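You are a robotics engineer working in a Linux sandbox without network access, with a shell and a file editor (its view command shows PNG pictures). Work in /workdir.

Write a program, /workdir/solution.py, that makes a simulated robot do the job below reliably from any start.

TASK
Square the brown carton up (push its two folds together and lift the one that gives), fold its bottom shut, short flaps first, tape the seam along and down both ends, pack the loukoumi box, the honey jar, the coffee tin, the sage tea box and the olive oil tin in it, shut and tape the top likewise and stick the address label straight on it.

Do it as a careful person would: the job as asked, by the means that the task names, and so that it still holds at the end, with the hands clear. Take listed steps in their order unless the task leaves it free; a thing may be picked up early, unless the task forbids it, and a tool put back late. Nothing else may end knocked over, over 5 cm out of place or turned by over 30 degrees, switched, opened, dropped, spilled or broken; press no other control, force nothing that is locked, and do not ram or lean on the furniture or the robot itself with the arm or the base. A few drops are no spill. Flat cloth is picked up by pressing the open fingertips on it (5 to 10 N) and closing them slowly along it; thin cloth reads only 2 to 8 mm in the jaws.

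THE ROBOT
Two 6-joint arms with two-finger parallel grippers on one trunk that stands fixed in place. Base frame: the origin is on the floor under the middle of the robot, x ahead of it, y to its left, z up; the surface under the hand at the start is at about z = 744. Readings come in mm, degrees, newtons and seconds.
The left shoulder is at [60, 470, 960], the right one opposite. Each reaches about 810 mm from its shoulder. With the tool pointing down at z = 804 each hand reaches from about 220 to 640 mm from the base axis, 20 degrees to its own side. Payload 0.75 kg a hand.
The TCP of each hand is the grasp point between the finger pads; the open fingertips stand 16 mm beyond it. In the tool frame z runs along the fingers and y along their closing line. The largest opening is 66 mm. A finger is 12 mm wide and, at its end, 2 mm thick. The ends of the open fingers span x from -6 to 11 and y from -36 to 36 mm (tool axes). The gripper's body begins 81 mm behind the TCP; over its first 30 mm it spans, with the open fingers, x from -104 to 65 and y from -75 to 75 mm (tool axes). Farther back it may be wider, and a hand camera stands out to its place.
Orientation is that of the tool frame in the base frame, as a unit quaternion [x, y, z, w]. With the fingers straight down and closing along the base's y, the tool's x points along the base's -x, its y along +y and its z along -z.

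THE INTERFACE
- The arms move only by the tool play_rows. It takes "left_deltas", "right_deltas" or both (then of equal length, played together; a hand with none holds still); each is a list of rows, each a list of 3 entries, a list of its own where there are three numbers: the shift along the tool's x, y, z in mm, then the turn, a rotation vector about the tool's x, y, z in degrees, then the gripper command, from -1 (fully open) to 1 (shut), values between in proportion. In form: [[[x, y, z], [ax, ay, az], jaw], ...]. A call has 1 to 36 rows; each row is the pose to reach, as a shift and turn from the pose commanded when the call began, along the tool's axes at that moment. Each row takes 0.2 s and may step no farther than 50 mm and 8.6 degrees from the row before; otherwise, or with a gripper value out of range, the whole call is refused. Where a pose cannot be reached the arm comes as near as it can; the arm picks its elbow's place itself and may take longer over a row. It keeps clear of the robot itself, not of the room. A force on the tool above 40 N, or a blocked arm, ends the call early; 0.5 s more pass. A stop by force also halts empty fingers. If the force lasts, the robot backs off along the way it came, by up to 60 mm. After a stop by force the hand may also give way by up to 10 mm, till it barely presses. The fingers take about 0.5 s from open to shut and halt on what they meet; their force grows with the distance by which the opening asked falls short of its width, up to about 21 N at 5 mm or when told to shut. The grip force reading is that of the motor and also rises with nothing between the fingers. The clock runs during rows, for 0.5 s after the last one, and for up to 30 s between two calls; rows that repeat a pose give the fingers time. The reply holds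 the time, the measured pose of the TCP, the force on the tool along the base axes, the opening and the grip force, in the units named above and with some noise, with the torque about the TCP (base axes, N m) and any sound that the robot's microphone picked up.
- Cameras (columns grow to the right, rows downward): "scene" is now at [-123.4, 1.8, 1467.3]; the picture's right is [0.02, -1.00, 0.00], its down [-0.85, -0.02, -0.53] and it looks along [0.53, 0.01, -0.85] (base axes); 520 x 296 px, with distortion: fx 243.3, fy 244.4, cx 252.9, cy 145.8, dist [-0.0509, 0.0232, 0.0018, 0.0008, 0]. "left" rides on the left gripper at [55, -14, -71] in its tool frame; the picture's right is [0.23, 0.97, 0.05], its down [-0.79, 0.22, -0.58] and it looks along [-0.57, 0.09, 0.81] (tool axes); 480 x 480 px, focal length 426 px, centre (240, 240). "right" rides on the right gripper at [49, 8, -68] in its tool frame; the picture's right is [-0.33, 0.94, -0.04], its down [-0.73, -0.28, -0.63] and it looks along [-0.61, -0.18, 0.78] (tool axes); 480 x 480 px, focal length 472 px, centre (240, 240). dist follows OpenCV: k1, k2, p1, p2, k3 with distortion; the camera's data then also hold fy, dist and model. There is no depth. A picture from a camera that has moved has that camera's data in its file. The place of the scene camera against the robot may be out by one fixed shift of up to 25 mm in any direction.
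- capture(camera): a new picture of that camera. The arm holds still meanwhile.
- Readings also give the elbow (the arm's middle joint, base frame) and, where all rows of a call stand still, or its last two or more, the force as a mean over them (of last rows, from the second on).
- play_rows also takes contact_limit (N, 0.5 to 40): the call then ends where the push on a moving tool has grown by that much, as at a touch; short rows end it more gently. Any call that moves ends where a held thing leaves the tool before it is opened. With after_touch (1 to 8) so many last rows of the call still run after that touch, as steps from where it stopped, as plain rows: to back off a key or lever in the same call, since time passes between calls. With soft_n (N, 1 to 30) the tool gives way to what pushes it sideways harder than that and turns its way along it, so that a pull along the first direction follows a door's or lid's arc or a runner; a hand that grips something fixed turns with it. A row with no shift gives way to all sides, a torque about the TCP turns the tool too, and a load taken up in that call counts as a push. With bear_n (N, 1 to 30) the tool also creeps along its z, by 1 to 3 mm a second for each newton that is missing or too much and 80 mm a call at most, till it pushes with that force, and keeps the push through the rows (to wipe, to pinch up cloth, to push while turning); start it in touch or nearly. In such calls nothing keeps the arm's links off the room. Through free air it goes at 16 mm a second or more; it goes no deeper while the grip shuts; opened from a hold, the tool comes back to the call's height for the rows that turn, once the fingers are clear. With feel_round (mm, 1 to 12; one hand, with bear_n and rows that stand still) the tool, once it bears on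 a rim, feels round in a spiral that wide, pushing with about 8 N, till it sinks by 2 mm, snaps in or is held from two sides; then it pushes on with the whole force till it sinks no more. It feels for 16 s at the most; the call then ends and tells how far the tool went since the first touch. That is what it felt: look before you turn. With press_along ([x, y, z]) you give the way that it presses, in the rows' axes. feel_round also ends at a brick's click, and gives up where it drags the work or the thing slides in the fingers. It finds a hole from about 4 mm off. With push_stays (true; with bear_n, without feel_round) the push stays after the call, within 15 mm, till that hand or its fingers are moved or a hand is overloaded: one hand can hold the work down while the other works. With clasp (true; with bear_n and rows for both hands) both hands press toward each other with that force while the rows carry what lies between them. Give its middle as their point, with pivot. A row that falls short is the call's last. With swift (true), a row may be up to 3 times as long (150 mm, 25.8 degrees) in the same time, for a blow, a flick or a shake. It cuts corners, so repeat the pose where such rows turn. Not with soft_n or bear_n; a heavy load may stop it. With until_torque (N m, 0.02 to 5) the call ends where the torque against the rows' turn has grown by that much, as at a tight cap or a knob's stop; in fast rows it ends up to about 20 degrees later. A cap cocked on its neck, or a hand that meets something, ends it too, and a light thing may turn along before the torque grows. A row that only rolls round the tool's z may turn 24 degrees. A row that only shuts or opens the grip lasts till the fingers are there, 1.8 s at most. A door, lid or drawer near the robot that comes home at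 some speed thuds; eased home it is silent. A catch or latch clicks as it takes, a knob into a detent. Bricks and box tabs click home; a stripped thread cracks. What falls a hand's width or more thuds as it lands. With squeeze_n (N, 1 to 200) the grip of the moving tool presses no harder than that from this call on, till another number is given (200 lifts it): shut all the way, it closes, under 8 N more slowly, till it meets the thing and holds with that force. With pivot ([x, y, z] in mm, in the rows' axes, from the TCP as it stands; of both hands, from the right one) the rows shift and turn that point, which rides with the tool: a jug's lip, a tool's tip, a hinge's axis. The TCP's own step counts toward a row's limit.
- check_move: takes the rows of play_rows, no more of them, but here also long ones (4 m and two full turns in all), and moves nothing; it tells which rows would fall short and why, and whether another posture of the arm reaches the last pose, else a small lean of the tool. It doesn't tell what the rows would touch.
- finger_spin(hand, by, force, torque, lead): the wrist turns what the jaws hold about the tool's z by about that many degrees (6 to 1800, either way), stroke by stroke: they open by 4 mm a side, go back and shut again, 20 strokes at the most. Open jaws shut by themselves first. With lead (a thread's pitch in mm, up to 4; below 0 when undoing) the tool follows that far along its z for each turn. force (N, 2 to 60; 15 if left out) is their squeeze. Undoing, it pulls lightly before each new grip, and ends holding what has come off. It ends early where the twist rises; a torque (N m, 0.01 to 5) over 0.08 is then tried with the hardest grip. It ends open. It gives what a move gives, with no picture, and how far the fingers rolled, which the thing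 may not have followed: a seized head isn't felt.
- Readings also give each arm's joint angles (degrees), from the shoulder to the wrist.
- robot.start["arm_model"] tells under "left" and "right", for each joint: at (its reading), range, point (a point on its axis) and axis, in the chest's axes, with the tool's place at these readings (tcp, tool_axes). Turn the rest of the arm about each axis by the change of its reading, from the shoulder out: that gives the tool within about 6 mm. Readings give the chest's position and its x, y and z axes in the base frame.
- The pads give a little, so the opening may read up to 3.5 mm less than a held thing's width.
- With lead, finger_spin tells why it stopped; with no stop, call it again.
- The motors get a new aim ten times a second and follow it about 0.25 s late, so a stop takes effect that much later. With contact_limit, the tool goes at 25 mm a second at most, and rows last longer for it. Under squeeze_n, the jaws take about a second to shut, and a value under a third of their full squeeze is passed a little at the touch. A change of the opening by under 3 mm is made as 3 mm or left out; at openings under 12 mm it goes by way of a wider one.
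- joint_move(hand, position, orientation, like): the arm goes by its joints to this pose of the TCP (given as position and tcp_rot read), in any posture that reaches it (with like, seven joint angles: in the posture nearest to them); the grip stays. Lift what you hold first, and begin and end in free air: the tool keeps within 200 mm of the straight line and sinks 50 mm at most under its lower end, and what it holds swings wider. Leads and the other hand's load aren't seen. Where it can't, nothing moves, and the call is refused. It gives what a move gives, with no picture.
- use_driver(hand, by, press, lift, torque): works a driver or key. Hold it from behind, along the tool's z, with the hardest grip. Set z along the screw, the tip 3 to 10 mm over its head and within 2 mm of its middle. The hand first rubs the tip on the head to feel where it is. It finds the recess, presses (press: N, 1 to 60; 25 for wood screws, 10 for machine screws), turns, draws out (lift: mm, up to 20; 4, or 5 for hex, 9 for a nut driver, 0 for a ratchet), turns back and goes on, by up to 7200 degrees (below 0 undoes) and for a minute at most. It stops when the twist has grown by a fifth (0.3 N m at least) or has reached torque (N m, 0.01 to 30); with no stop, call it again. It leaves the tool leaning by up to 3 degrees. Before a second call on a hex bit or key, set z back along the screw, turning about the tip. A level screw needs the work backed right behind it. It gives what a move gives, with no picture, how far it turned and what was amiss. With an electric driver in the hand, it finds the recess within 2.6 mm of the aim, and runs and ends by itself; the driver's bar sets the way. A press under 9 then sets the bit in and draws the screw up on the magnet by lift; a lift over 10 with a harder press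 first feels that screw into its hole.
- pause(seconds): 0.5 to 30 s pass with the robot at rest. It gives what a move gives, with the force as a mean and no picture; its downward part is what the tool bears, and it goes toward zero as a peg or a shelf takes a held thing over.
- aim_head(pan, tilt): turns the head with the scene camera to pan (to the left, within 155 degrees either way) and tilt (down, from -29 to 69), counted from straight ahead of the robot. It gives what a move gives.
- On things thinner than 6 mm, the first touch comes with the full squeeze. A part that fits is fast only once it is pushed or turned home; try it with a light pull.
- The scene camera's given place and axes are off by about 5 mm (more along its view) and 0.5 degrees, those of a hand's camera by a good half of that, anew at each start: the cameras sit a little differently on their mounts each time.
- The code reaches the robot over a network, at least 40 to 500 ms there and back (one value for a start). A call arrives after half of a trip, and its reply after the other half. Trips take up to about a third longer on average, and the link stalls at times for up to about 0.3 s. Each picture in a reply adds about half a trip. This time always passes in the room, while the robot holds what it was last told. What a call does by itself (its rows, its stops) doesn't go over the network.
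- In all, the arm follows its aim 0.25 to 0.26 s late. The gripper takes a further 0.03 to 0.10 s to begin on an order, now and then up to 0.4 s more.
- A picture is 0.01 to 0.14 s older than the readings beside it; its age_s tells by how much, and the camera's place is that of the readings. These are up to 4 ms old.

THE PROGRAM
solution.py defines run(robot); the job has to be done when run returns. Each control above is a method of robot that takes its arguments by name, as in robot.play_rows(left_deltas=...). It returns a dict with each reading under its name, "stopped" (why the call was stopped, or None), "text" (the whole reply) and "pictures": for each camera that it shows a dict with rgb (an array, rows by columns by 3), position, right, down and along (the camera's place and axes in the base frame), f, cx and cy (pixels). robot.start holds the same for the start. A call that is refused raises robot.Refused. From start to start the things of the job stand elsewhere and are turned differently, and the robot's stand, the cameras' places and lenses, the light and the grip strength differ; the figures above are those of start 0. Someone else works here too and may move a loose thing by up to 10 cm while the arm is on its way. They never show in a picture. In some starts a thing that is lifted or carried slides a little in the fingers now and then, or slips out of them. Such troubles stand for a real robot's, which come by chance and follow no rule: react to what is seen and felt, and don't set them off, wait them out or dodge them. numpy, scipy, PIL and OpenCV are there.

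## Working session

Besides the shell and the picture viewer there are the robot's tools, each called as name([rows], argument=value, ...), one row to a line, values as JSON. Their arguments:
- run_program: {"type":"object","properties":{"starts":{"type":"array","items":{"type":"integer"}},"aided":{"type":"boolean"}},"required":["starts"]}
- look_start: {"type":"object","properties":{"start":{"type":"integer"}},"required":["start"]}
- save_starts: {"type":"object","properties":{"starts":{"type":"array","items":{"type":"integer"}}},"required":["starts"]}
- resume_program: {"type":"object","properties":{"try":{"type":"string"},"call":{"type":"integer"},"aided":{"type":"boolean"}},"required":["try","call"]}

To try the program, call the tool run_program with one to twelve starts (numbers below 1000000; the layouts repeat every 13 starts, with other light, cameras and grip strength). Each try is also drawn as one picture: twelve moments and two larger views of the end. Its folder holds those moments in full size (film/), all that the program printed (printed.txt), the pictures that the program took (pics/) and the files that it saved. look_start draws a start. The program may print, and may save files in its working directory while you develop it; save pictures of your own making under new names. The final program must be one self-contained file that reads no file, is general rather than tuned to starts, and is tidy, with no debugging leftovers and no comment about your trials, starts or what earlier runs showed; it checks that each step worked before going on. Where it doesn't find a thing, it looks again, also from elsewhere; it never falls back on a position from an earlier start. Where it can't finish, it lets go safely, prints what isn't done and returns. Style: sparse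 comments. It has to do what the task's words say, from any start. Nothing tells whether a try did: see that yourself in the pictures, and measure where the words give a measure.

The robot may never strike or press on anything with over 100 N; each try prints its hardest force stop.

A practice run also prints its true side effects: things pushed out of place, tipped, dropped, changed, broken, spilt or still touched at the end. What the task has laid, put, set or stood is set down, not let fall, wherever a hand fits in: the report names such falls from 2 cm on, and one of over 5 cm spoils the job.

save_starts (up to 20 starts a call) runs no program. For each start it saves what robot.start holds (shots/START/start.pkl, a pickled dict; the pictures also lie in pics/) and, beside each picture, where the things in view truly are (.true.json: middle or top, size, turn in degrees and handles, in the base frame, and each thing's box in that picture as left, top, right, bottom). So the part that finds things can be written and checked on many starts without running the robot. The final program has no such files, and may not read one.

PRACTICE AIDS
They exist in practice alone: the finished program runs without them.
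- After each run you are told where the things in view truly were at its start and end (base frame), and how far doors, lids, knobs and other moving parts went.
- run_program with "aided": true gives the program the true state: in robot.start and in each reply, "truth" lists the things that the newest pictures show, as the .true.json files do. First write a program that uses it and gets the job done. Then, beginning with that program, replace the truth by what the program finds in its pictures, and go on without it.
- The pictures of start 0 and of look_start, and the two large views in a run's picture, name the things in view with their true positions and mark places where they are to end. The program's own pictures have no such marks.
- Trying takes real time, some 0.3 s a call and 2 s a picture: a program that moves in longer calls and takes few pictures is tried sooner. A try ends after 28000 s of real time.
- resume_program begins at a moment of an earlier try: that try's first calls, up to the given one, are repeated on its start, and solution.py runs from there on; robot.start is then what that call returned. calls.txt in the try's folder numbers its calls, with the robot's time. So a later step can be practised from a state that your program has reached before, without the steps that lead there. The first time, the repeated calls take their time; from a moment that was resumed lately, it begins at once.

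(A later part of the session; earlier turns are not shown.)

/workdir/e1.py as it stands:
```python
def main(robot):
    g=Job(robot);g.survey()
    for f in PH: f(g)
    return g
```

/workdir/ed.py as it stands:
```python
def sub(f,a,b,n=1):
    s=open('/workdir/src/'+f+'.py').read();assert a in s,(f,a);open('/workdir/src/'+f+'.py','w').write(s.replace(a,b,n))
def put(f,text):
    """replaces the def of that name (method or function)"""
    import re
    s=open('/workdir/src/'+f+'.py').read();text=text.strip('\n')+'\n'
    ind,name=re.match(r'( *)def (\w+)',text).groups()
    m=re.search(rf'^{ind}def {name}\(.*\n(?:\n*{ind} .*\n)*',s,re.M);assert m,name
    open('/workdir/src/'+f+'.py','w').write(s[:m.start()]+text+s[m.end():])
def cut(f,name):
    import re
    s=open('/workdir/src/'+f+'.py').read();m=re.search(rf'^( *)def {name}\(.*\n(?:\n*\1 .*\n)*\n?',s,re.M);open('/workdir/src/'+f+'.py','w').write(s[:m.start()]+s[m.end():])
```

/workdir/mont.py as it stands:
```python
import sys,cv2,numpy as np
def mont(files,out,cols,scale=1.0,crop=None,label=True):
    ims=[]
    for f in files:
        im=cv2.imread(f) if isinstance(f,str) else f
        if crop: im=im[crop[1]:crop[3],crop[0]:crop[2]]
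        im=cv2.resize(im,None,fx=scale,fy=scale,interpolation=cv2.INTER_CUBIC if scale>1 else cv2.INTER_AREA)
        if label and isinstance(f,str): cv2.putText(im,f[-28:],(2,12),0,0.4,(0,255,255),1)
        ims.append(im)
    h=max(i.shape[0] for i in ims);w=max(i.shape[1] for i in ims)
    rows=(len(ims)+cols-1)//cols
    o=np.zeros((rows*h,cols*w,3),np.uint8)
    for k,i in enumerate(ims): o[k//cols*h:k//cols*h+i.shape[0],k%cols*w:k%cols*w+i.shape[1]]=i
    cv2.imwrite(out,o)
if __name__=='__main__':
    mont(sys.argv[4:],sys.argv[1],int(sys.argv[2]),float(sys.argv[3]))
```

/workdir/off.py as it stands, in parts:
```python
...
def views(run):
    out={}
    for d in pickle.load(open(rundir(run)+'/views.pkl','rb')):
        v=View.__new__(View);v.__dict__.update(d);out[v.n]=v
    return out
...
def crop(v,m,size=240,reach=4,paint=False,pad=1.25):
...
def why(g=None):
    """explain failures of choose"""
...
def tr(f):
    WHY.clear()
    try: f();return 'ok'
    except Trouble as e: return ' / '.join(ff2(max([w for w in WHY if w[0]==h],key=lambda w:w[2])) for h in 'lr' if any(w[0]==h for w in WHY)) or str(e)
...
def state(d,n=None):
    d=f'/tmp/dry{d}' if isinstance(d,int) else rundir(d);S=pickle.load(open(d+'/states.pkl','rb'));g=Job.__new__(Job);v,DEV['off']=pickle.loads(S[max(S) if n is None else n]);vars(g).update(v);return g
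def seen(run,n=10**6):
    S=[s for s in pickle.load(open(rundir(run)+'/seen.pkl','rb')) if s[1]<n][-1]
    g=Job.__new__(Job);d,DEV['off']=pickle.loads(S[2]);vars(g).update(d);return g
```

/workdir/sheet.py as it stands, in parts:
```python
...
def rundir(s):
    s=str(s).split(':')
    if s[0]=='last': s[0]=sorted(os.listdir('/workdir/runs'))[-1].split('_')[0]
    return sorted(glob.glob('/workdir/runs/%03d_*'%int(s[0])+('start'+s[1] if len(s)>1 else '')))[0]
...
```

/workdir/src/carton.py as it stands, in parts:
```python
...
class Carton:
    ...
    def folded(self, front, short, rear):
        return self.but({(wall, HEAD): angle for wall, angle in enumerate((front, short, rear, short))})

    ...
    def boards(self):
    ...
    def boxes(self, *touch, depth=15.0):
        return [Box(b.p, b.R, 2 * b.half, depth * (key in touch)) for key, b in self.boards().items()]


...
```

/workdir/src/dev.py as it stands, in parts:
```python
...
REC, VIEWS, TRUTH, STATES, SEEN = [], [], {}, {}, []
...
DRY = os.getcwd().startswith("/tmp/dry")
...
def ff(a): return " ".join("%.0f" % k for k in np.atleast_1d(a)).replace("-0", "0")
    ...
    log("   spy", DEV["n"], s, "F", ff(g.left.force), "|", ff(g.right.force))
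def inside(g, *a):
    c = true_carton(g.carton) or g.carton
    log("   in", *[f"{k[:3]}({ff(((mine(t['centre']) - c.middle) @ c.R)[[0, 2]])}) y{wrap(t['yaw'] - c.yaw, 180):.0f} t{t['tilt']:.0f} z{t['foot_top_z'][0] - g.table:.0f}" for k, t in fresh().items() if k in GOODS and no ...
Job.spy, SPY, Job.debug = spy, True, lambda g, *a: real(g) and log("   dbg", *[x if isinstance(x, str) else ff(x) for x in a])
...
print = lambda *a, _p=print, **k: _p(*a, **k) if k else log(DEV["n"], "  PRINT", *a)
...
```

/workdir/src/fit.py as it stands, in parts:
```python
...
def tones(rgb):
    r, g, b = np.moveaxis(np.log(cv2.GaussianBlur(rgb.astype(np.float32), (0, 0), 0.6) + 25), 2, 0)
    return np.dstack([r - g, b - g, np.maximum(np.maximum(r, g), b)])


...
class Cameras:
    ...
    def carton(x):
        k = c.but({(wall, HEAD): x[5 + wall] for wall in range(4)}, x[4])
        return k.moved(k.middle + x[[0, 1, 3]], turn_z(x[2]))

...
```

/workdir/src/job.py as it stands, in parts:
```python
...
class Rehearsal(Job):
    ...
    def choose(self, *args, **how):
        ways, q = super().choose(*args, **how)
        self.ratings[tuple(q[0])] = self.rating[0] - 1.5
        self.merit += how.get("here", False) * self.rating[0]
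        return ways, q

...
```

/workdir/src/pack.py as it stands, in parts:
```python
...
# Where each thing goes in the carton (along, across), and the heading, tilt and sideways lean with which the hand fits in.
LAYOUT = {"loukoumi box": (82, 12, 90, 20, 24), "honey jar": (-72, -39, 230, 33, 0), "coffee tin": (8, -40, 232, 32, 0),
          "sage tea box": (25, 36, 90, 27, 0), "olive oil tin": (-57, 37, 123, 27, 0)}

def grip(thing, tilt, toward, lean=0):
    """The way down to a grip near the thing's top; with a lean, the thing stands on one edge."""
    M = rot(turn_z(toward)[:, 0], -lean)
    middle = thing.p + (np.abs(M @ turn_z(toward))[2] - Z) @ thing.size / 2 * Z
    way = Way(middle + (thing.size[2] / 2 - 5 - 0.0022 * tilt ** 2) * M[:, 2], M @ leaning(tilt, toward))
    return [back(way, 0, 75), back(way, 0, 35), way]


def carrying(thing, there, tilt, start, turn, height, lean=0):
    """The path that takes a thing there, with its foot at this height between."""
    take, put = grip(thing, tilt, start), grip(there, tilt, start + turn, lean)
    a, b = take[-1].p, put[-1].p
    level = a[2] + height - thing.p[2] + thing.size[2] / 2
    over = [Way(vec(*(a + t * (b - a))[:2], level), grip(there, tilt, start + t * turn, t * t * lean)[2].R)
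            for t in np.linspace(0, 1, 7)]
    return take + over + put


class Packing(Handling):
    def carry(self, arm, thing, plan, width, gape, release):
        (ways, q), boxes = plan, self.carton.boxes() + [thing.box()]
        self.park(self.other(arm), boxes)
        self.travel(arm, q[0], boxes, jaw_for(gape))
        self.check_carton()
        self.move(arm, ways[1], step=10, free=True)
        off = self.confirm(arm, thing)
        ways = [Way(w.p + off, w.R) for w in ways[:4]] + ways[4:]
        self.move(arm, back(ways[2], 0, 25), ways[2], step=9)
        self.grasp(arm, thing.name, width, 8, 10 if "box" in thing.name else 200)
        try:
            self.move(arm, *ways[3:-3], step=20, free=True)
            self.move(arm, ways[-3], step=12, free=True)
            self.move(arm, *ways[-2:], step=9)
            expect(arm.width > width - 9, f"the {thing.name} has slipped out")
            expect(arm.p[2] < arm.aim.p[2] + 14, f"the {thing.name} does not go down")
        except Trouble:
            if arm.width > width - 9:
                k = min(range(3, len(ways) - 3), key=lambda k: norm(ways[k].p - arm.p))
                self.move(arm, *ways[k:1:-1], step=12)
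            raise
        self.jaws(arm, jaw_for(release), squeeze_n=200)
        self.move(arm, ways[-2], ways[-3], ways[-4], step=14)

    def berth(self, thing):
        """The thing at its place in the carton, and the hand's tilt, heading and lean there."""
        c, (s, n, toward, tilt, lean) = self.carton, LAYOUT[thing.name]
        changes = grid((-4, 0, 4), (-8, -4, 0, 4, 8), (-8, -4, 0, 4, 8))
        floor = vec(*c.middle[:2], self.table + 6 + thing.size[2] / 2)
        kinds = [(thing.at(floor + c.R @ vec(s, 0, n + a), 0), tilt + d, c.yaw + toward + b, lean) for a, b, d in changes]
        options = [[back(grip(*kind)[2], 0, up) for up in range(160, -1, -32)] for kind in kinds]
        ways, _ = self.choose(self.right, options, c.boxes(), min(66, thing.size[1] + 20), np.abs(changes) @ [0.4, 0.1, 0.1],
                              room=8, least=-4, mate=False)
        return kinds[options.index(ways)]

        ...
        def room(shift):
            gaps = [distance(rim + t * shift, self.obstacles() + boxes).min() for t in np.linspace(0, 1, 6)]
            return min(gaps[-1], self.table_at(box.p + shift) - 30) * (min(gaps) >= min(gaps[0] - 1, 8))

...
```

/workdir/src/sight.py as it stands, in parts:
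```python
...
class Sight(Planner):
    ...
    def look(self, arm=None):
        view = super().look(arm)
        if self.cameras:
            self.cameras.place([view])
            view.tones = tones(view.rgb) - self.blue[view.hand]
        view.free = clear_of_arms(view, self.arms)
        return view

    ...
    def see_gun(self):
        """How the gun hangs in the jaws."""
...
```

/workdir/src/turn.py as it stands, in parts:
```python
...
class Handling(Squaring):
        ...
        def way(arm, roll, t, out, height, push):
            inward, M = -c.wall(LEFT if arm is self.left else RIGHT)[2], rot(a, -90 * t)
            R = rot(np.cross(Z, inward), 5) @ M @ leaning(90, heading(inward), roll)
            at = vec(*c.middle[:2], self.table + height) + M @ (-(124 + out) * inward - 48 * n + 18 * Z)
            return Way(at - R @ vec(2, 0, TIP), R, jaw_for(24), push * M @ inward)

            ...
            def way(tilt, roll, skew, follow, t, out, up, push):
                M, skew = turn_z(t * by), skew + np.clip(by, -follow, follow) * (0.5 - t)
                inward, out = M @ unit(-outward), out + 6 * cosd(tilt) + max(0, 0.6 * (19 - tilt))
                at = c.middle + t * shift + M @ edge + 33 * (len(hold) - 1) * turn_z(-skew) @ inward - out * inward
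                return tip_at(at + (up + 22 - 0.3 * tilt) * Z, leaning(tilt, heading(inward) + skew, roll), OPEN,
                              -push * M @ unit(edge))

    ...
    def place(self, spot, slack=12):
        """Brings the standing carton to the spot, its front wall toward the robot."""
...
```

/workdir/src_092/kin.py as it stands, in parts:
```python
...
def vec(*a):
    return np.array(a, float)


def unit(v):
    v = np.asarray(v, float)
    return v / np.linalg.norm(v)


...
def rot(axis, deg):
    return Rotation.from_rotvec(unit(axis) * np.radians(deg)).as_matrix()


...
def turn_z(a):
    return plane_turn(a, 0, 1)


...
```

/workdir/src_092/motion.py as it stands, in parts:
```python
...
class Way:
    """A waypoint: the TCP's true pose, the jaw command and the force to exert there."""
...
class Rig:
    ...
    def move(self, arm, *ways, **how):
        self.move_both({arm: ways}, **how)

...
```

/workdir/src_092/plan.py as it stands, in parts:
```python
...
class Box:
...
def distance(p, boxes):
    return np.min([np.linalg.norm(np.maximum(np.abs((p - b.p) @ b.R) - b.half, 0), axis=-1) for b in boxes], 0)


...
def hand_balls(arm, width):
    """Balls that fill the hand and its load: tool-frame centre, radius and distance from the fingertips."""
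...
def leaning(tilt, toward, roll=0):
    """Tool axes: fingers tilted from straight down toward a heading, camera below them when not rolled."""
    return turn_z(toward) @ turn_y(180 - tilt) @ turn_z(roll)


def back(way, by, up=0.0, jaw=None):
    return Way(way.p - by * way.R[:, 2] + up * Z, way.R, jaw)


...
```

```bash
cd /workdir && python3 - <<'E'
from ed import *
sub('pack','(82, 12, 90, 20, 24)','(74, 10, 84, 22, 20)')
sub('pack','return [back(way, 0, 75), back(way, 0, 35), way]','return [Way(way.p + up * unit(Z + M[:, 2]), way.R) for up in (75, 35, 0)]')
sub('pack','a, b = take[-1].p, put[-1].p','a, b = take[-1].p, put[0].p')
sub('pack','room=8, least=-4, mate=False)\n        return kinds','room=8, least=-8, mate=False)\n        return kinds')
sub('dev','''def inside(g, *a):
''','''def inside(g, *a):
    if not DRY and TRUTH: g.look()
''')
E
./mk e1.py && (python3 dry.py 7 & python3 dry.py 9; wait)
```

```text
9 == 344 end 86s
7 == 319 end 99s
```

run_program(starts=[27,31,34,37], aided=true)

```text
start 27: the program ran to its end; ended at 1084 s after 425 calls; force stops 0; side effects: parcel sweets is still touched; picture: runs/098_start27/film.png
truly, at the start (base frame, mm): brown carton middle [457.0, -129.0, 734.0], turned -91.0 degrees; loukoumi box middle [330.0, 147.0, 750.0], turned -108.0 degrees; brown carton inside top [412.0, -129.0, 816.0], turned -91.0 degrees; honey jar middle [419.0, 130.0, 764.0], turned -179.0 degrees; coffee tin middle [550.0, 115.0, 766.0], turned -69.0 degrees; sage tea box middle [400.0, 317.0, 768.0], turned -157.0 degrees; olive oil tin middle [270.0, 275.0, 766.0], turned 2.0 degrees; address label middle [519.0, 220.0, 808.0], turned -86.0 degrees; label feeder middle [545.0, 222.0, 770.0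], turned -86.0 degrees; brown carton left bottom flap middle [370.0, -88.0, 741.0], turned to 0.0 degrees (shut 90.0, open 0.0); brown carton front bottom flap middle [366.0, -128.0, 734.0], turned to 0.0 degrees (shut 90.0, open 0.0); brown carton left wall middle [458.0, -89.0, 741.0], turned to 2.0 degrees (shut 90.0, open 0.0); brown carton back bottom flap middle [363.0, -288.0, 744.0], turned to 0.0 degrees (shut 90.0, open 0.0); brown carton back wall middle [454.0, -289.0, 744.0], turned to 178.0 degrees (shut 90.0, open 0.0); brown carton left top flap middle [545.0, -91.0, 741.0], turned to 0.0 degrees (shut 90.0, open 0.0); brown carton front top flap middle [548.0, -131.0, 734.0], turned to 0.0 degrees (shut 90.0, open 0.0)
truly, at the end (base frame, mm): brown carton middle [337.0, -225.0, 785.0], turned 88.0 degrees; loukoumi box middle [319.0, 52.0, 750.0], turned -110.0 degrees; brown carton inside top [419.0, -227.0, 740.0], turned 88.0 degrees; honey jar middle [419.0, 130.0, 764.0], turned -179.0 degrees; coffee tin middle [550.0, 115.0, 766.0], turned -69.0 degrees; sage tea box middle [400.0, 317.0, 768.0], turned -157.0 degrees; olive oil tin middle [270.0, 275.0, 766.0], turned 2.0 degrees; address label middle [519.0, 220.0, 808.0], turned -86.0 degrees; brown carton right wall middle [422.0, -104.0, 785.0], turned to 88.9 degrees (shut 90.0, open 0.0); brown carton right top flap middle [422.0, -104.0, 872.0], turned to -0.0 degrees (shut 90.0, open 0.0); brown carton front bottom flap middle [378.0, -226.0, 734.0], turned to 90.1 degrees (shut 90.0, open 0.0); label feeder middle [545.0, 222.0, 770.0], turned -86.0 degrees; brown carton front top flap middle [338.0, -225.0, 876.0], turned to 0.7 degrees (shut 90.0, open 0.0); brown carton back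 bottom flap middle [460.0, -226.0, 734.0], turned to 90.1 degrees (shut 90.0, open 0.0); brown carton back wall middle [501.0, -227.0, 785.0], turned to 91.1 degrees (shut 90.0, open 0.0); brown carton back top flap middle [501.0, -227.0, 876.0], turned to -0.1 degrees (shut 90.0, open 0.0)
truly, parts that move: brown carton left bottom flap turns from 90 (shut) to 0 (open) degrees: 0 at the start, 0 to 114.7 on the way, 89.8 at the end; brown carton front bottom flap turns from 90 (shut) to 0 (open) degrees: 0 at the start, -3.7 to 90.3 on the way, 90.1 at the end; brown carton left wall turns from 90 (shut) to 0 (open) degrees: 2 at the start, 2 to 98.5 on the way, 88.9 at the end; brown carton back bottom flap turns from 90 (shut) to 0 (open) degrees: 0 at the start, -4.7 to 90.3 on the way, 90.1 at the end; brown carton back wall turns from 90 (shut) to 0 (open) degrees: 178 at the start, 81.5 to 178 on the way, 91.1 at the end; brown carton left top flap turns from 90 (shut) to 0 (open) degrees: 0 at the start, 0 to 0 on the way, 0 at the end; brown carton front top flap turns from 90 (shut) to 0 (open) degrees: 0 at the start, -3.1 to 5.6 on the way, 0.7 at the end; brown carton back top flap turns from 90 (shut) to 0 (open) degrees: 0 at the start, -9 to 5.2 on the way, -0.1 at the end

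start 31: the program ran to its end; ended at 1486 s after 593 calls; force stops 0; side effects: none; picture: runs/098_start31/film.png
truly, at the start (base frame, mm): brown carton middle [494.0, -184.0, 741.0], turned -95.0 degrees; loukoumi box middle [431.0, 92.0, 755.0], turned 173.0 degrees; brown carton inside top [450.0, -179.0, 823.0], turned -95.0 degrees; honey jar middle [307.0, 100.0, 772.0], turned -133.0 degrees; coffee tin middle [357.0, 285.0, 777.0], turned 4.0 degrees; sage tea box middle [567.0, 227.0, 773.0], turned -168.0 degrees; olive oil tin middle [439.0, 173.0, 777.0], turned -158.0 degrees; address label middle [575.0, 116.0, 815.0], turned -103.0 degrees; brown carton left bottom flap middle [411.0, -135.0, 748.0], turned to 0.0 degrees (shut 90.0, open 0.0); brown carton front bottom flap middle [403.0, -175.0, 741.0], turned to 0.0 degrees (shut 90.0, open 0.0); brown carton left wall middle [498.0, -144.0, 748.0], turned to 2.0 degrees (shut 90.0, open 0.0); brown carton back bottom flap middle [388.0, -334.0, 751.0], turned to 0.0 degrees (shut 90.0, open 0.0); brown carton back wall middle [479.0, -343.0, 751.0], turned to 178.0 degrees (shut 90.0, open 0.0); brown carton left top flap middle [585.0, -152.0, 748.0], turned to 0.0 degrees (shut 90.0, open 0.0); label feeder middle [600.0, 110.0, 777.0], turned -103.0 degrees; brown carton front top flap middle [585.0, -192.0, 741.0], turned to 0.0 degrees (shut 90.0, open 0.0)
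truly, at the end (base frame, mm): address label middle [380.0, -142.0, 844.0], turned 177.0 degrees; notched rail middle [394.0, 622.0, 773.0], turned -43.0 degrees; notched rail middle [419.0, 649.0, 773.0], turned -43.0 degrees; wind shield middle [443.0, 675.0, 787.0], turned -43.0 degrees; slotted rack middle [419.0, 649.0, 749.0], turned -43.0 degrees; red tape gun middle [530.0, -575.0, 768.0], turned 8.0 degrees; brown carton back top flap middle [377.0, -142.0, 842.0], turned to 90.2 degrees (shut 90.0, open 0.0); brown carton front top flap middle [459.0, -144.0, 842.0], turned to 90.2 degrees (shut 90.0, open 0.0); brown carton back wall middle [336.0, -140.0, 792.0], turned to 91.4 degrees (shut 90.0, open 0.0); battery middle [520.0, 773.0, 764.0], turned -107.0 degrees
truly, parts that move: brown carton left bottom flap turns from 90 (shut) to 0 (open) degrees: 0 at the start, 0 to 119 on the way, 89.7 at the end; brown carton front bottom flap turns from 90 (shut) to 0 (open) degrees: 0 at the start, -4.9 to 90.3 on the way, 90 at the end; brown carton left wall turns from 90 (shut) to 0 (open) degrees: 2 at the start, 2 to 100.1 on the way, 88.6 at the end; brown carton back bottom flap turns from 90 (shut) to 0 (open) degrees: 0 at the start, -11.5 to 90.3 on the way, 90 at the end; brown carton back wall turns from 90 (shut) to 0 (open) degrees: 178 at the start, 79.9 to 178 on the way, 91.4 at the end; brown carton left top flap turns from 90 (shut) to 0 (open) degrees: 0 at the start, 0 to 99.8 on the way, 89.9 at the end; brown carton front top flap turns from 90 (shut) to 0 (open) degrees: 0 at the start, 0 to 90.3 on the way, 90.2 at the end; brown carton back top flap turns from 90 (shut) to 0 (open) degrees: 0 at the start, -9.5 to 90.3 on the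 way, 90.2 at the end

start 34: the program ran to its end; ended at 1085 s after 389 calls; force stops 0; side effects: parcel sweets is still touched; picture: runs/098_start34/film.png
truly, at the start (base frame, mm): brown carton middle [445.0, -183.0, 733.0], turned -87.0 degrees; loukoumi box middle [338.0, 90.0, 748.0], turned -1.0 degrees; brown carton inside top [401.0, -185.0, 814.0], turned -87.0 degrees; honey jar middle [553.0, 243.0, 764.0], turned 12.0 degrees; coffee tin middle [425.0, 229.0, 766.0], turned 162.0 degrees; sage tea box middle [333.0, 235.0, 766.0], turned -49.0 degrees; olive oil tin middle [420.0, 41.0, 766.0], turned 59.0 degrees; address label middle [539.0, 100.0, 806.0], turned -82.0 degrees; brown carton left bottom flap middle [356.0, -147.0, 739.0], turned to 0.0 degrees (shut 90.0, open 0.0); brown carton front bottom flap middle [354.0, -187.0, 733.0], turned to 0.0 degrees (shut 90.0, open 0.0); brown carton left wall middle [444.0, -143.0, 739.0], turned to 2.0 degrees (shut 90.0, open 0.0); label feeder middle [565.0, 104.0, 768.0], turned -82.0 degrees; brown carton back bottom flap middle [362.0, -347.0, 742.0], turned to 0.0 degrees (shut 90.0, open 0.0); brown carton left top flap middle [531.0, -139.0, 739.0], turned to 0.0 degrees (shut 90.0, open 0.0); brown carton front top flap middle [537.0, -179.0, 733.0], turned to 0.0 degrees (shut 90.0, open 0.0); brown carton back wall middle [453.0, -343.0, 742.0], turned to 178.0 degrees (shut 90.0, open 0.0)
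truly, at the end (base frame, mm): brown carton middle [335.0, -222.0, 783.0], turned 88.0 degrees; loukoumi box middle [317.0, 22.0, 748.0], turned 40.0 degrees; brown carton inside top [416.0, -225.0, 739.0], turned 88.0 degrees; honey jar middle [553.0, 243.0, 764.0], turned 12.0 degrees; coffee tin middle [425.0, 229.0, 766.0], turned 162.0 degrees; sage tea box middle [333.0, 235.0, 766.0], turned -49.0 degrees; olive oil tin middle [420.0, 41.0, 766.0], turned 59.0 degrees; address label middle [539.0, 100.0, 806.0], turned -82.0 degrees; brown carton right wall middle [420.0, -103.0, 783.0], turned to 89.7 degrees (shut 90.0, open 0.0); brown carton right bottom flap middle [419.0, -143.0, 737.0], turned to 89.9 degrees (shut 90.0, open 0.0); brown carton right top flap middle [420.0, -103.0, 871.0], turned to -0.0 degrees (shut 90.0, open 0.0); brown carton front bottom flap middle [375.0, -223.0, 733.0], turned to 90.2 degrees (shut 90.0, open 0.0); label feeder middle [565.0, 104.0, 768.0], turned -82.0 degrees; brown carton front top flap middle [335.0, -222.0, 875.0], turned to 0.6 degrees (shut 90.0, open 0.0); brown carton back bottom flap middle [457.0, -225.0, 733.0], turned to 90.2 degrees (shut 90.0, open 0.0); brown carton back wall middle [498.0, -227.0, 783.0], turned to 90.3 degrees (shut 90.0, open 0.0)
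truly, parts that move: brown carton left bottom flap turns from 90 (shut) to 0 (open) degrees: 0 at the start, 0 to 120.7 on the way, 89.9 at the end; brown carton front bottom flap turns from 90 (shut) to 0 (open) degrees: 0 at the start, -5.6 to 90.3 on the way, 90.2 at the end; brown carton left wall turns from 90 (shut) to 0 (open) degrees: 2 at the start, 2 to 98.7 on the way, 89.7 at the end; brown carton back bottom flap turns from 90 (shut) to 0 (open) degrees: 0 at the start, -13.3 to 90.3 on the way, 90.2 at the end; brown carton left top flap turns from 90 (shut) to 0 (open) degrees: 0 at the start, 0 to 0 on the way, 0 at the end; brown carton front top flap turns from 90 (shut) to 0 (open) degrees: 0 at the start, 0 to 5.6 on the way, 0.6 at the end; brown carton back wall turns from 90 (shut) to 0 (open) degrees: 178 at the start, 81.3 to 178 on the way, 90.3 at the end; brown carton back top flap turns from 90 (shut) to 0 (open) degrees: 0 at the start, -9 to 4 on the way, -0.3 at the end

start 37: the program ran to its end; ended at 1103 s after 438 calls; force stops 0; side effects: coffee tin was let fall 4 cm into its place; picture: runs/098_start37/film.png
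truly, at the start (base frame, mm): loukoumi box middle [436.0, 376.0, 756.0], turned 146.0 degrees; brown carton inside top [451.0, -59.0, 823.0], turned -96.0 degrees; honey jar middle [338.0, 278.0, 772.0], turned 80.0 degrees; coffee tin middle [572.0, 85.0, 777.0], turned -65.0 degrees; sage tea box middle [361.0, 137.0, 774.0], turned -27.0 degrees; olive oil tin middle [456.0, 148.0, 777.0], turned -100.0 degrees; address label middle [563.0, 202.0, 815.0], turned -79.0 degrees; brown carton front bottom flap middle [404.0, -55.0, 741.0], turned to 0.0 degrees (shut 90.0, open 0.0); brown carton left bottom flap middle [412.0, -15.0, 748.0], turned to 0.0 degrees (shut 90.0, open 0.0); brown carton back bottom flap middle [387.0, -213.0, 751.0], turned to 0.0 degrees (shut 90.0, open 0.0); brown carton left wall middle [499.0, -24.0, 748.0], turned to 2.0 degrees (shut 90.0, open 0.0); brown carton back wall middle [478.0, -223.0, 751.0], turned to 178.0 degrees (shut 90.0, open 0.0); brown carton left top flap middle [586.0, -34.0, 748.0], turned to 0.0 degrees (shut 90.0, open 0.0); brown carton front top flap middle [586.0, -74.0, 741.0], turned to 0.0 degrees (shut 90.0, open 0.0); label feeder middle [589.0, 207.0, 777.0], turned -79.0 degrees; brown carton back top flap middle [569.0, -233.0, 751.0], turned to 0.0 degrees (shut 90.0, open 0.0)
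truly, at the end (base frame, mm): brown carton middle [418.0, -215.0, 792.0], turned 86.0 degrees; loukoumi box middle [501.0, -297.0, 763.0], turned -18.0 degrees; brown carton inside top [500.0, -220.0, 747.0], turned 86.0 degrees; honey jar middle [466.0, -147.0, 780.0], turned 115.0 degrees; coffee tin middle [688.0, 23.0, 777.0], turned -62.0 degrees; sage tea box middle [361.0, 137.0, 774.0], turned -27.0 degrees; olive oil tin middle [456.0, 148.0, 777.0], turned -100.0 degrees; address label middle [563.0, 202.0, 815.0], turned -79.0 degrees; brown carton left top flap middle [492.0, -340.0, 879.0], turned to -1.2 degrees (shut 90.0, open 0.0); brown carton front top flap middle [418.0, -215.0, 883.0], turned to 0.5 degrees (shut 90.0, open 0.0); brown carton left wall middle [492.0, -339.0, 792.0], turned to 88.1 degrees (shut 90.0, open 0.0); brown carton left bottom flap middle [493.0, -299.0, 745.0], turned to 89.9 degrees (shut 90.0, open 0.0); notched rail middle [307.0, 753.0, 775.0], turned 64.0 degrees; brown carton back top flap middle [581.0, -221.0, 883.0], turned to 0.2 degrees (shut 90.0, open 0.0); notched rail middle [273.0, 770.0, 775.0], turned 64.0 degrees; wind shield middle [238.0, 787.0, 790.0], turned 64.0 degrees
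truly, parts that move: brown carton front bottom flap turns from 90 (shut) to 0 (open) degrees: 0 at the start, -5.4 to 90.3 on the way, 90.2 at the end; brown carton left bottom flap turns from 90 (shut) to 0 (open) degrees: 0 at the start, 0 to 115 on the way, 89.9 at the end; brown carton back bottom flap turns from 90 (shut) to 0 (open) degrees: 0 at the start, -10.2 to 90.3 on the way, 90.2 at the end; brown carton left wall turns from 90 (shut) to 0 (open) degrees: 2 at the start, 2 to 98.7 on the way, 88.1 at the end; brown carton back wall turns from 90 (shut) to 0 (open) degrees: 178 at the start, 81.3 to 178 on the way, 91.9 at the end; brown carton left top flap turns from 90 (shut) to 0 (open) degrees: 0 at the start, -1.2 to 0.7 on the way, -1.2 at the end; brown carton front top flap turns from 90 (shut) to 0 (open) degrees: 0 at the start, 0 to 6.6 on the way, 0.5 at the end; brown carton back top flap turns from 90 (shut) to 0 (open) degrees: 0 at the start, -2 to 1.5 on the way, 0.2 at the end
```

```bash
cd /workdir && r=$(ls -d runs/*_start* | tail -1 | cut -c6-8); echo $r; ./sm $r 130 16; grep -h "dbg table" runs/${r}_*/log.txt; for d in runs/${r}_*; do grep '^   in' $d/log.txt | tail -1; done
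```

```text
098
--- 27 (layout 1)
189 TROUBLE lay_strip the tape does not lie along the seam and down the end
343 TROUBLE confirm the loukoumi box has moved
== 355 seek loukoumi box 950s
372 TROUBLE pack the loukoumi box does not go down
== 384 seek loukoumi box 1029s
401 TROUBLE pack the loukoumi box does not go down
424 TROUBLE pack the loukoumi box does not go down
FAIL fill > attempt > pack_at > pack > carry > expect <run_path>.Trouble: the loukoumi box does not go down
--- 31 (layout 5)
 dbg label 91 140 1 1 -1 6
 dbg label 97 171 -2 0 0 0
== 593 end 1621s
--- 34 (layout 8)
313 TROUBLE pack the loukoumi box does not go down
== 325 seek loukoumi box 917s
342 TROUBLE pack the loukoumi box does not go down
365 TROUBLE pack the loukoumi box does not go down
388 TROUBLE pack the loukoumi box does not go down
FAIL fill > attempt > pack_at > pack > carry > expect <run_path>.Trouble: the loukoumi box does not go down
--- 37 (layout 11)
 dbg lost coffee tin 66 658 43 0 568 86 774
== 180 seek red tape gun 481s
== 278 seek red tape gun 756s
== 366 seek coffee tin 969s
379 TROUBLE confirm the coffee tin has moved
== 391 seek coffee tin 1016s
406 TROUBLE bring_near the arm was stopped in row 6 (left hand): the held thing left the tool
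== 420 seek coffee tin 1071s
426 TROUBLE bring_near no way to fetch the coffee tin
437 TROUBLE bring_near no way to fetch the coffee tin
FAIL fill > attempt > pack_at > pack > bring_near > expect <run_path>.Trouble: no way to fetch the coffee tin
   dbg table 42 30 16 7 3 -1 -2 -2 85 62 51 30 11 8 6 6
   dbg table 65 26 13 12 12 12 12 56 32 6 -8 -11 -16 -18 -18
   dbg table 59 38 18 18 17 17 17 60 45 20 6 5 2 2
   dbg table 69 29 18 23 8 8 9 9 65 44 29 16 12 9 9
   in
   in lou(78 9) y75 t0 z9 sag(21 36) y89 t6 z5 oli(-57 35) y-59 t0 z9
   in
   in lou(79 6) y76 t0 z6 hon(-68 -38) y29 t0 z6
```

```bash
cd /workdir && Q=1 ./lr 098:34 303 313 130; Q=1 ./lr 098:27 368 371 130; echo; Q=1 ./lr 098:37 372 379 130;  Q=1 ./lr 098:37 396 406 130; ./lg 098:27 | awk '/== .* lay_strip/{n++} n==1' | grep -e spy -e dbg -e ' G ' -e '!!'
```

```text
303 r p [314 25 836] e [-1.2 -0.1 2.2] q [65 36 83 -12 43 34] F [0 1 4] w 66.0
 dbg still 72 145 1 -2 0
305 r p [315 25 795] e [-0.5 -0 0.8] q [65 41 83 -14 38 37] F [-1 -2 4] w 66.0
 conf 306 -1 0 0 0.97/100 true 2 2 0
307 r p [313 25 759] e [-0.7 -0.1 0 ] q [65 45 84 -15 34 39] F [-2 -2 4] w 66.0
308 r p [313 24 757] e [-0.7 -0.9 -1.8] q [65 45 84 -16 34 39] F [-2 -3 3] w 51.3
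309 r p [428 -284 961] e [0.8 -0.5 -2.6] q [40 13 97 -29 75 57] F [-8 -7 -3] w 51.3
310 r p [428 -284 846] e [0.9 -0.2 -0 ] q [40 23 106 -33 58 69] F [1 1 2] w 51.3
311 r p [437 -284 794] e [12.3 12.5 22.5] q [39 30 109 -41 49 82] F [-4 -1 27] w 51.3
312 r p [356 -88 963] e [0 -0.4 -0.5] q [57 16 90 -16 60 43] F [-5 -8 -3] w 51.3
313 r p [315 23 758] e [0.6 -1.5 -1.6] q [65 45 83 -15 34 39] F [-1 -4 4] w 51.3
313 TROUBLE pack the loukoumi box does not go down
368 r p [428 -282 962] e [-0.3 0.8 -3.6] q [42 14 95 -34 76 64] F [-7 -7 -3] w 51.9
369 r p [429 -283 848] e [0.7 -0.2 0.3] q [42 24 104 -38 60 74] F [0 2 3] w 51.9
370 r p [438 -284 796] e [12.5 11.8 22.3] q [41 30 106 -45 50 86] F [0 2 24] w 51.9
371 r p [350 -58 965] e [-0.9 -1.3 -0.8] q [59 17 88 -13 55 22] F [-5 -9 -3] w 51.9

372 l p [567 40 938] e [-1.2 -1.8 1.7] q [53 49 57 -68 54 -107] F [-9 13 1] w 65.7
 chose l 0 of 1 score -1.1 gap 166.7 tilt 0 toward -180 [-2 -16 111 0 85 -2]
374 l p [441 452 1028] e [0.3 2.3 -0.3] q [11 0 97 -15 77 -30] F [10 -2 1] w 65.7
375 l p [330 481 1040] e [-0.1 1.1 -0.3] q [-3 -16 111 2 85 -2] F [8 -0 2] w 65.7
 T 375 coffee tin 658 42 775 0.66/38 0.55/169 None
== 375 bring_near 986s
 chose l 8 of 108 score -27.6 gap 12.9 tilt 56 toward -120 [40 52 76 67 62 -120]
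376 l p [658 42 873] e [-0.5 -0.6 1.5] q [32 58 48 33 20 -35] F [-14 7 4] w 65.7
 dbg still 79 267 -2 1 0
378 l p [656 43 827] e [-1.9 0.9 -4.4] q [32 62 48 37 17 -39] F [-13 5 6] w 65.7
379 TROUBLE confirm the coffee tin has moved
 conf 379 False 0.14/95 true 0 0 3
396 l p [568 42 936] e [-0.7 0.2 0.2] q [53 49 57 -67 55 -107] F [-9 13 0] w 65.7
 chose l 0 of 1 score -1.1 gap 166.7 tilt 0 toward -180 [-2 -16 111 0 85 -2]
398 l p [440 448 1029] e [-0.8 -1.3 0.3] q [12 0 97 -15 77 -29] F [9 -3 0] w 65.7
399 l p [330 479 1040] e [-0.5 -1 0.4] q [-3 -16 111 3 85 -2] F [7 0 2] w 65.7
 T 399 coffee tin 658 42 775 0.68/38 0.55/169 None
== 399 bring_near 1030s
 chose l 8 of 108 score -27.5 gap 12.9 tilt 56 toward -120 [40 52 76 67 62 -120]
400 l p [659 40 873] e [0.7 -1.4 1.5] q [32 58 48 31 20 -34] F [-12 6 3] w 65.7
 dbg still 79 267 -3 1 -1
402 l p [656 42 828] e [-2.3 -0 -3.8] q [32 62 48 38 17 -41] F [-11 5 5] w 65.7
 conf 403 -2 2 0 0.16/95 true 0 1 3
404 l p [657 45 799] e [1.5 1.3 1.9] q [32 65 49 45 14 -48] F [-10 5 6] w 65.7
405 l p [658 44 800] e [2.3 0.1 3.2] q [32 65 48 46 14 -49] F [-8 4 6] w 54.6
406 !! stopped in row 6 (left hand): the held thing left the tool; the commanded pose is now the measured one 
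406 l p [654 43 902] e [289.4 42.7 5.6] q [32 54 50 31 22 -34] F [-14 8 3] w 0.0
406 TROUBLE bring_near the arm was stopped in row 6 (left hand): the held thing left the tool
 G 158 11 -36 234 0.50/153 true 7 -36 238
 dbg still 68 267 -2 0 0
 G 166 23 -36 229 0.38/180 true 6 -37 236
 spy 168 (387 -144 863) y-93 t0 o90 H[90 90 90 90] roller s 102 z 1 o 14 lean 40 F 3 -3 18 | 5 1 -1
 dbg 88 135
 spy 176 (388 -144 863) y-93 t0 o90 H[90 90 90 90] roller s 137 z -82 o 16 lean 82 F 3 -2 18 | -4 -2 0
 dbg 0 0 14 14 0
```

```bash
cd /workdir && python3 - <<'E'
from ed import *
put('pack','''
def grip(thing, tilt, toward, lean=0):
    """The way down to a grip near the thing's top; with a lean, it comes down beside its place and is turned in on one edge."""
    flat = turn_z(toward)
    M = rot(flat[:, 0], -lean)
    middle = thing.p + (np.abs(M @ flat)[2] - Z) @ thing.size / 2 * Z
    way = Way(middle + (thing.size[2] / 2 - 5 - 0.0022 * tilt ** 2) * M[:, 2], M @ leaning(tilt, toward))
    return [Way(way.p + lean * flat[:, 1] + up * Z, turn_z(-1.3 * lean) @ way.R) for up in (75, 35 - 1.6 * lean)] + [way]
''')
sub('pack','t * t * lean)[2].R','t * t * lean)[0].R')
sub('pack','[[back(grip(*kind)[2], 0, up) for up in range(160, -1, -32)] for kind in kinds]','[[back(grip(*kind)[0], 0, up) for up in range(85, -76, -32)] for kind in kinds]')
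sub('pack','self.move(arm, ways[-2], ways[-3], ways[-4], step=14)','self.move(arm, back(ways[-1], 0, 35), ways[-3], ways[-4], step=14)')
sub('pack','(74, 10, 84, 22, 20)','(75, 10, 80, 27, 18)')
E
grep -n -A8 '^LIMITS' src/kin.py | head -14; cat > t2.py <<'E'
from off import *
for run,n in (('097:13',358),('097:23',349),('098:34',324)):
  S=pickle.load(open(rundir(run)+'/states.pkl','rb'));g=state(run,min(k for k in S if k>=n));t=g.things['loukoumi box'];g.room.pop(t.name,0);c=g.carton
  b=g.berth(t);print(vec(*g.rating),b[1],round(b[2]-c.yaw),ff((b[0].p-c.middle)@c.R))
  B=hand_balls(g.right,66);W=grip(*b)[2];P=W.p+B[:,:3]@W.R.T
  for k,bx in c.boards().items():
    d=distance(P,[bx])-B[:,3]
    if d.min()<4: print('  ',k,round(d.min()),ff(B[d.argmin(),:4]),round(P[d.argmin(),2]-g.table))
g=state('098:37',426);t=g.things['coffee tin'];g.room.pop(t.name,0);why();print(t.p)
for arm in g.arms:
  for tilt in (42,50,56,63,70,80,88):
    print(arm.name,tilt,tr(lambda:g.choose(arm,[grip(t,tilt,s) for s in range(0,360,15)],g.carton.boxes(),66,0,10,1,False)),tr(lambda:g.choose(arm,[grip(t,tilt,s)[1:] for s in range(0,360,5)],g.carton.boxes(),66,0,10,1,False)))
E
python3 t2.py
```

```text
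66:LIMITS = np.array([[-175, 175], [-104, 70], [20, 170], [-175, 175], [-105, 126], [-175, 175]], float)
67-
68-
69-def shoulder(hand):
70-    return vec(60, 470 * SIDE[hand], 960)
71-
72-
73-def plane_turn(a, i, j):
74-    c, s = cosd(a), sind(a)
[-5.7  6.4] 31.0 80 75 29 6
   0 -12 56 11 -80 15 74
   (0, -1) -22 0 0 -155 36 166
[-3.9  6.3] 35.0 76 75 28 10
   0 -13 60 9 -82 15 70
   (0, -1) -22 0 0 -155 36 163
[-5.6  5.9] 31.0 80 75 29 6
   0 -13 59 21 -81 15 72
   (0, -1) -22 0 0 -155 36 167
[684.4  24.2 774.6]
left 42 l lim -9 0 4 l lim -9 1 1
left 50 l lim -11 2 1 l lim -11 0 4
left 56 l lim -12 2 1 l lim -11 1 1
left 63 l lim -6 2 1 l lim -5 1 1
left 70 l lim -5 2 1 l lim -5 1 1
left 80 l lim -8 2 1 l lim -8 1 1
left 88 l lim -14 2 1 l lim -13 1 1
right 42 r lim -9 2 1 r lim -9 1 1
right 50 r lim -11 0 4 r lim -11 0 4
right 56 r lim -12 2 1 r lim -12 0 4
right 63 r lim -13 0 4 r lim -13 0 4
right 70 r lim -15 0 4 r lim -15 0 4
right 80 r lim -17 2 1 r lim -17 1 1
right 88 r lim -19 2 1 r lim -19 0 4
```

```bash
cd /workdir && python3 - <<'E'
from ed import *
sub('pack','way.p + lean * flat[:, 1] + up * Z, turn_z(-1.3 * lean)','way.p + flat @ vec(-0.7 * lean, lean, up), turn_z(-1.1 * lean)')
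sub('pack','(75, 10, 80, 27, 18)','(75, 17, 78, 26, 18)')
sub('pack','''range(85, -76, -32)] for kind in kinds]
        ways, _ = self.choose(self.right, options, c.boxes(), min(66, thing.size[1] + 20), np.abs(changes) @ [0.4, 0.1, 0.1],
''','''range(85, -76, -32)] + grip(*kind)[2:] for kind in kinds]
        boxes = [c.boxes()] * 6 + [[Box(b.p + 6 * b.R[:, 2], b.R, 2 * b.half) for b in c.folded(-12, -12, -12).boxes()[1::3]]]
        ways, _ = self.choose(self.right, options, boxes, min(66, thing.size[1] + 20), np.abs(changes) @ [0.4, 0.1, 0.1] * (1 + lean / 4),
''')
sub('pack','''+ grip(*kind)[2:] for kind in kinds]
        boxes = [c.boxes()] * 6 + [[Box(b.p + 6 * b.R[:, 2], b.R, 2 * b.half) for b in c.folded(-12, -12, -12).boxes()[1::3]]]
        ways, _ = self.choose(self.right, options, boxes, min(66, thing.size[1] + 20), np.abs(changes) @ [0.4, 0.1, 0.1] * (1 + lean / 4),
                              room=8, least=-8, mate=False)''','''for kind in kinds]
        ways, _ = self.choose(self.right, options, c.boxes(), min(66, thing.size[1] + 20),
                              np.abs(changes) @ [0.4, 0.1, 0.1] * (1 + lean / 3), room=8, least=-8, mate=False)''')
sub('pack','10 if "box" in thing.name else 200','10 if "box" in thing.name else 15')
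E
sed -i '/^g=state(.098:37/,$d' t2.py; cat >> t2.py <<'E'
V=views('098:27');g=seen('098:27',166);ims=[]
for n in (165,166): v=V[n];g.cameras.place([v]);v.tones=tones(v.rgb)-g.blue[v.hand]
g.glance=lambda *a:[V[165],V[166]];M=[];f0=fit
import off
off.fit=lambda m,*a:(f0(m,*a),M.append(m[0]));g.see_gun();print(M[0].x,M[0].match)
ims=[crop(V[n],M[0],300,6,p) for n in (165,166) for p in (0,1)]
k=[n for n in V if 186<n<=189]
b=[cv2.resize(V[n].rgb[:,:,::-1] if V[n].hand else V[n].rgb[100:250,170:320,::-1],(400,400)) for n in k[-3:]]
cv2.imwrite('v/a.png',np.vstack([np.hstack(ims),np.hstack((b*2)[:3])]))
E
python3 t2.py
```

```text
[-7.   5.8] 30.0 78 75 29 17
   0 1 56 11 -80 15 76
   (0, -1) -7 0 0 -200 30 205
[-6.3  5.6] 30.0 78 75 28 17
   0 -4 60 9 -82 15 78
   (0, -1) -5 0 0 -155 36 170
[-6.9  5.3] 30.0 78 75 29 17
   0 0 59 21 -81 15 73
   (0, -1) -7 0 0 -155 36 168
[-2.9 -3.   3.8] 0.3825136612021858
```

View /workdir/v/a.png

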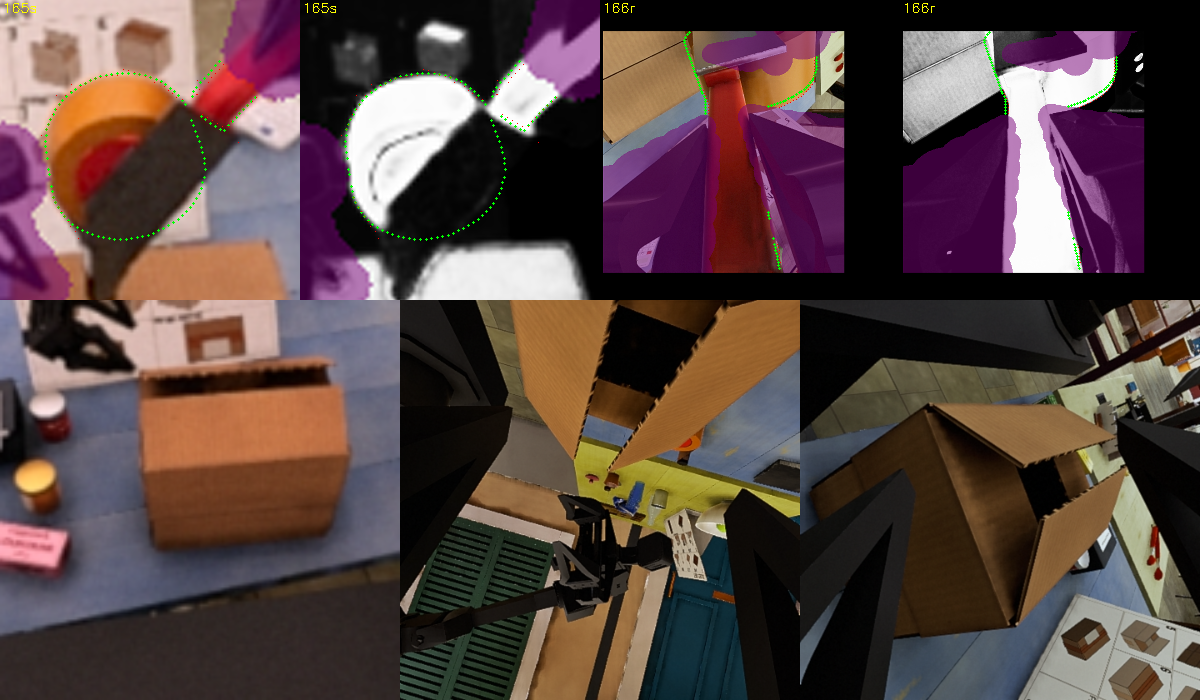

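```bash
cd /workdir && for r in 097:13 097:20 097:22 097:23 098:27 098:31 098:34 098:37; do ./lg $r | awk -v r=$r '/== .* lay_strip/{if(s)print s; s=r; g=0} /^ G /{g++; if(g==2) s=s" G "$3" "$5" true "$8" "$9" "$10} /roller s/{i=index($0,"roller s"); split(substr($0,i),a," "); s=s" | "a[3]" "a[5]" "a[7]" l"a[9]} /!!/{s=s" "$NF} /^ dbg [-0-9]/{s=s" |"substr($0,5)} END{print s}' | sed 's/ one//g' | cut -c1-170; done; Q=1 ./lr 098:27 166 168
```

```text
097:13 G 16 234 true 11 -34 234 rip | 114 1 3 l37 rip rip | 88 131 | 133 -65 2 l87 snap | 66 66 70 69 25
097:13 G 6 237 true 7 -33 236 rip | 115 1 -5 l36 rip rip | 88 130 | 133 -68 -3 l87 snap | 67 67 68 68 25
097:20 G -3 244 true -1 -36 245 rip | 132 -8 2 l34 rip rip | 88 133 | 134 -66 -1 l87 snap | 50 54 33 36 32
097:20 G 1 242 true 5 -36 241 rip | 116 1 -1 l37 rip rip | 88 125 | 132 -66 1 l88 snap | 30 28 53 57 28
097:22 G 9 236 true 6 -39 237 rip | 117 1 3 l37 rip rip rip | 88 134 | 136 -66 1 l87 snap | 46 46 37 43 17
097:22 G 6 236 true 6 -38 235 rip | 115 -0 -3 l37 rip rip | 88 133 | 137 -73 -1 l84 snap | 45 46 43 42 25
097:23 G -7 249 true 0 -33 246 rip | 112 1 -9 l37 rip rip rip | 88 132 | 135 -61 -7 l87 snap | 9 8 65 69 38
097:23 G -6 247 true -6 -34 247 rip | 115 0 -3 l36 rip rip rip | 88 131 | 134 -62 -5 l88 snap | 35 36 67 58 42
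097:23 G -8 250 true -3 -34 249 rip | 128 -3 -9 l35 rip rip rip | 88 133 | 136 -59 -7 l87 snap | 74 72 43 53 45
097:23 G -14 252 true -10 -34 250 rip | 112 1 -8 l37 rip rip rip | 88 136 | 136 -59 -5 l87 snap | 74 78 44 52 42
098:27 G 23 229 true 6 -37 236 | 102 1 14 l40 | 88 135 | 137 -82 16 l82 | 0 0 14 14 0
098:27 G 6 242 true -4 -37 246 rip | 104 1 9 l39 rip | 88 134 | 136 -87 5 l82 snap | 72 71 75 75 30
098:27 G 4 244 true -8 -38 248 rip | 107 2 14 l39 rip rip | 88 124 | 136 -85 6 l82 snap | 42 41 69 69 29

098:31 G 8 242 true 6 -33 243 rip | 113 1 0 l37 rip rip | 88 133 | 134 -64 -2 l87 snap | 75 76 73 66 28
098:31 G 19 234 true 10 -34 237 rip | 112 1 7 l36 rip rip rip | 88 138 | 136 -65 1 l86 snap | 70 72 37 36 23
098:31 G 6 243 true 5 -34 244 rip | 112 1 -1 l37 rip rip rip | 88 135 | 137 -71 -2 l84 snap | 45 43 37 38 23
098:31 G 14 236 true 11 -34 237 rip | 111 1 -4 l37 rip rip rip | 88 136 | 137 -71 1 l84 snap | 75 75 75 75 35
098:34 G -8 244 true -9 -34 248 rip | 110 1 -1 l38 rip rip rip | 88 135 | 136 -63 -3 l87 snap | 63 65 29 34 34
098:34 G -3 244 true -8 -34 248 rip | 108 1 1 l38 rip rip rip | 88 133 | 133 -68 -3 l87 snap | 53 51 72 70 29
098:37 G 11 243 true 4 -37 246 rip | 111 0 4 l37 rip rip | 88 133 | 136 -82 3 l82 snap | 21 17 24 24 29
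098:37 G 12 240 true 7 -36 244 rip | 105 1 -4 l39 rip | 88 130 | 136 -85 7 l82 snap | 25 16 23 23 24
 G 166 23 -36 229 0.38/180 true 6 -37 236
167 r p [363 -367 1131] e [-0.5 0.5 -5.7] q [-0 -16 100 31 87 7] F [5 1 -1] w 22.5
 spy 168 (387 -144 863) y-93 t0 o90 H[90 90 90 90] roller s 102 z 1 o 14 lean 40 F 3 -3 18 | 5 1 -1
```

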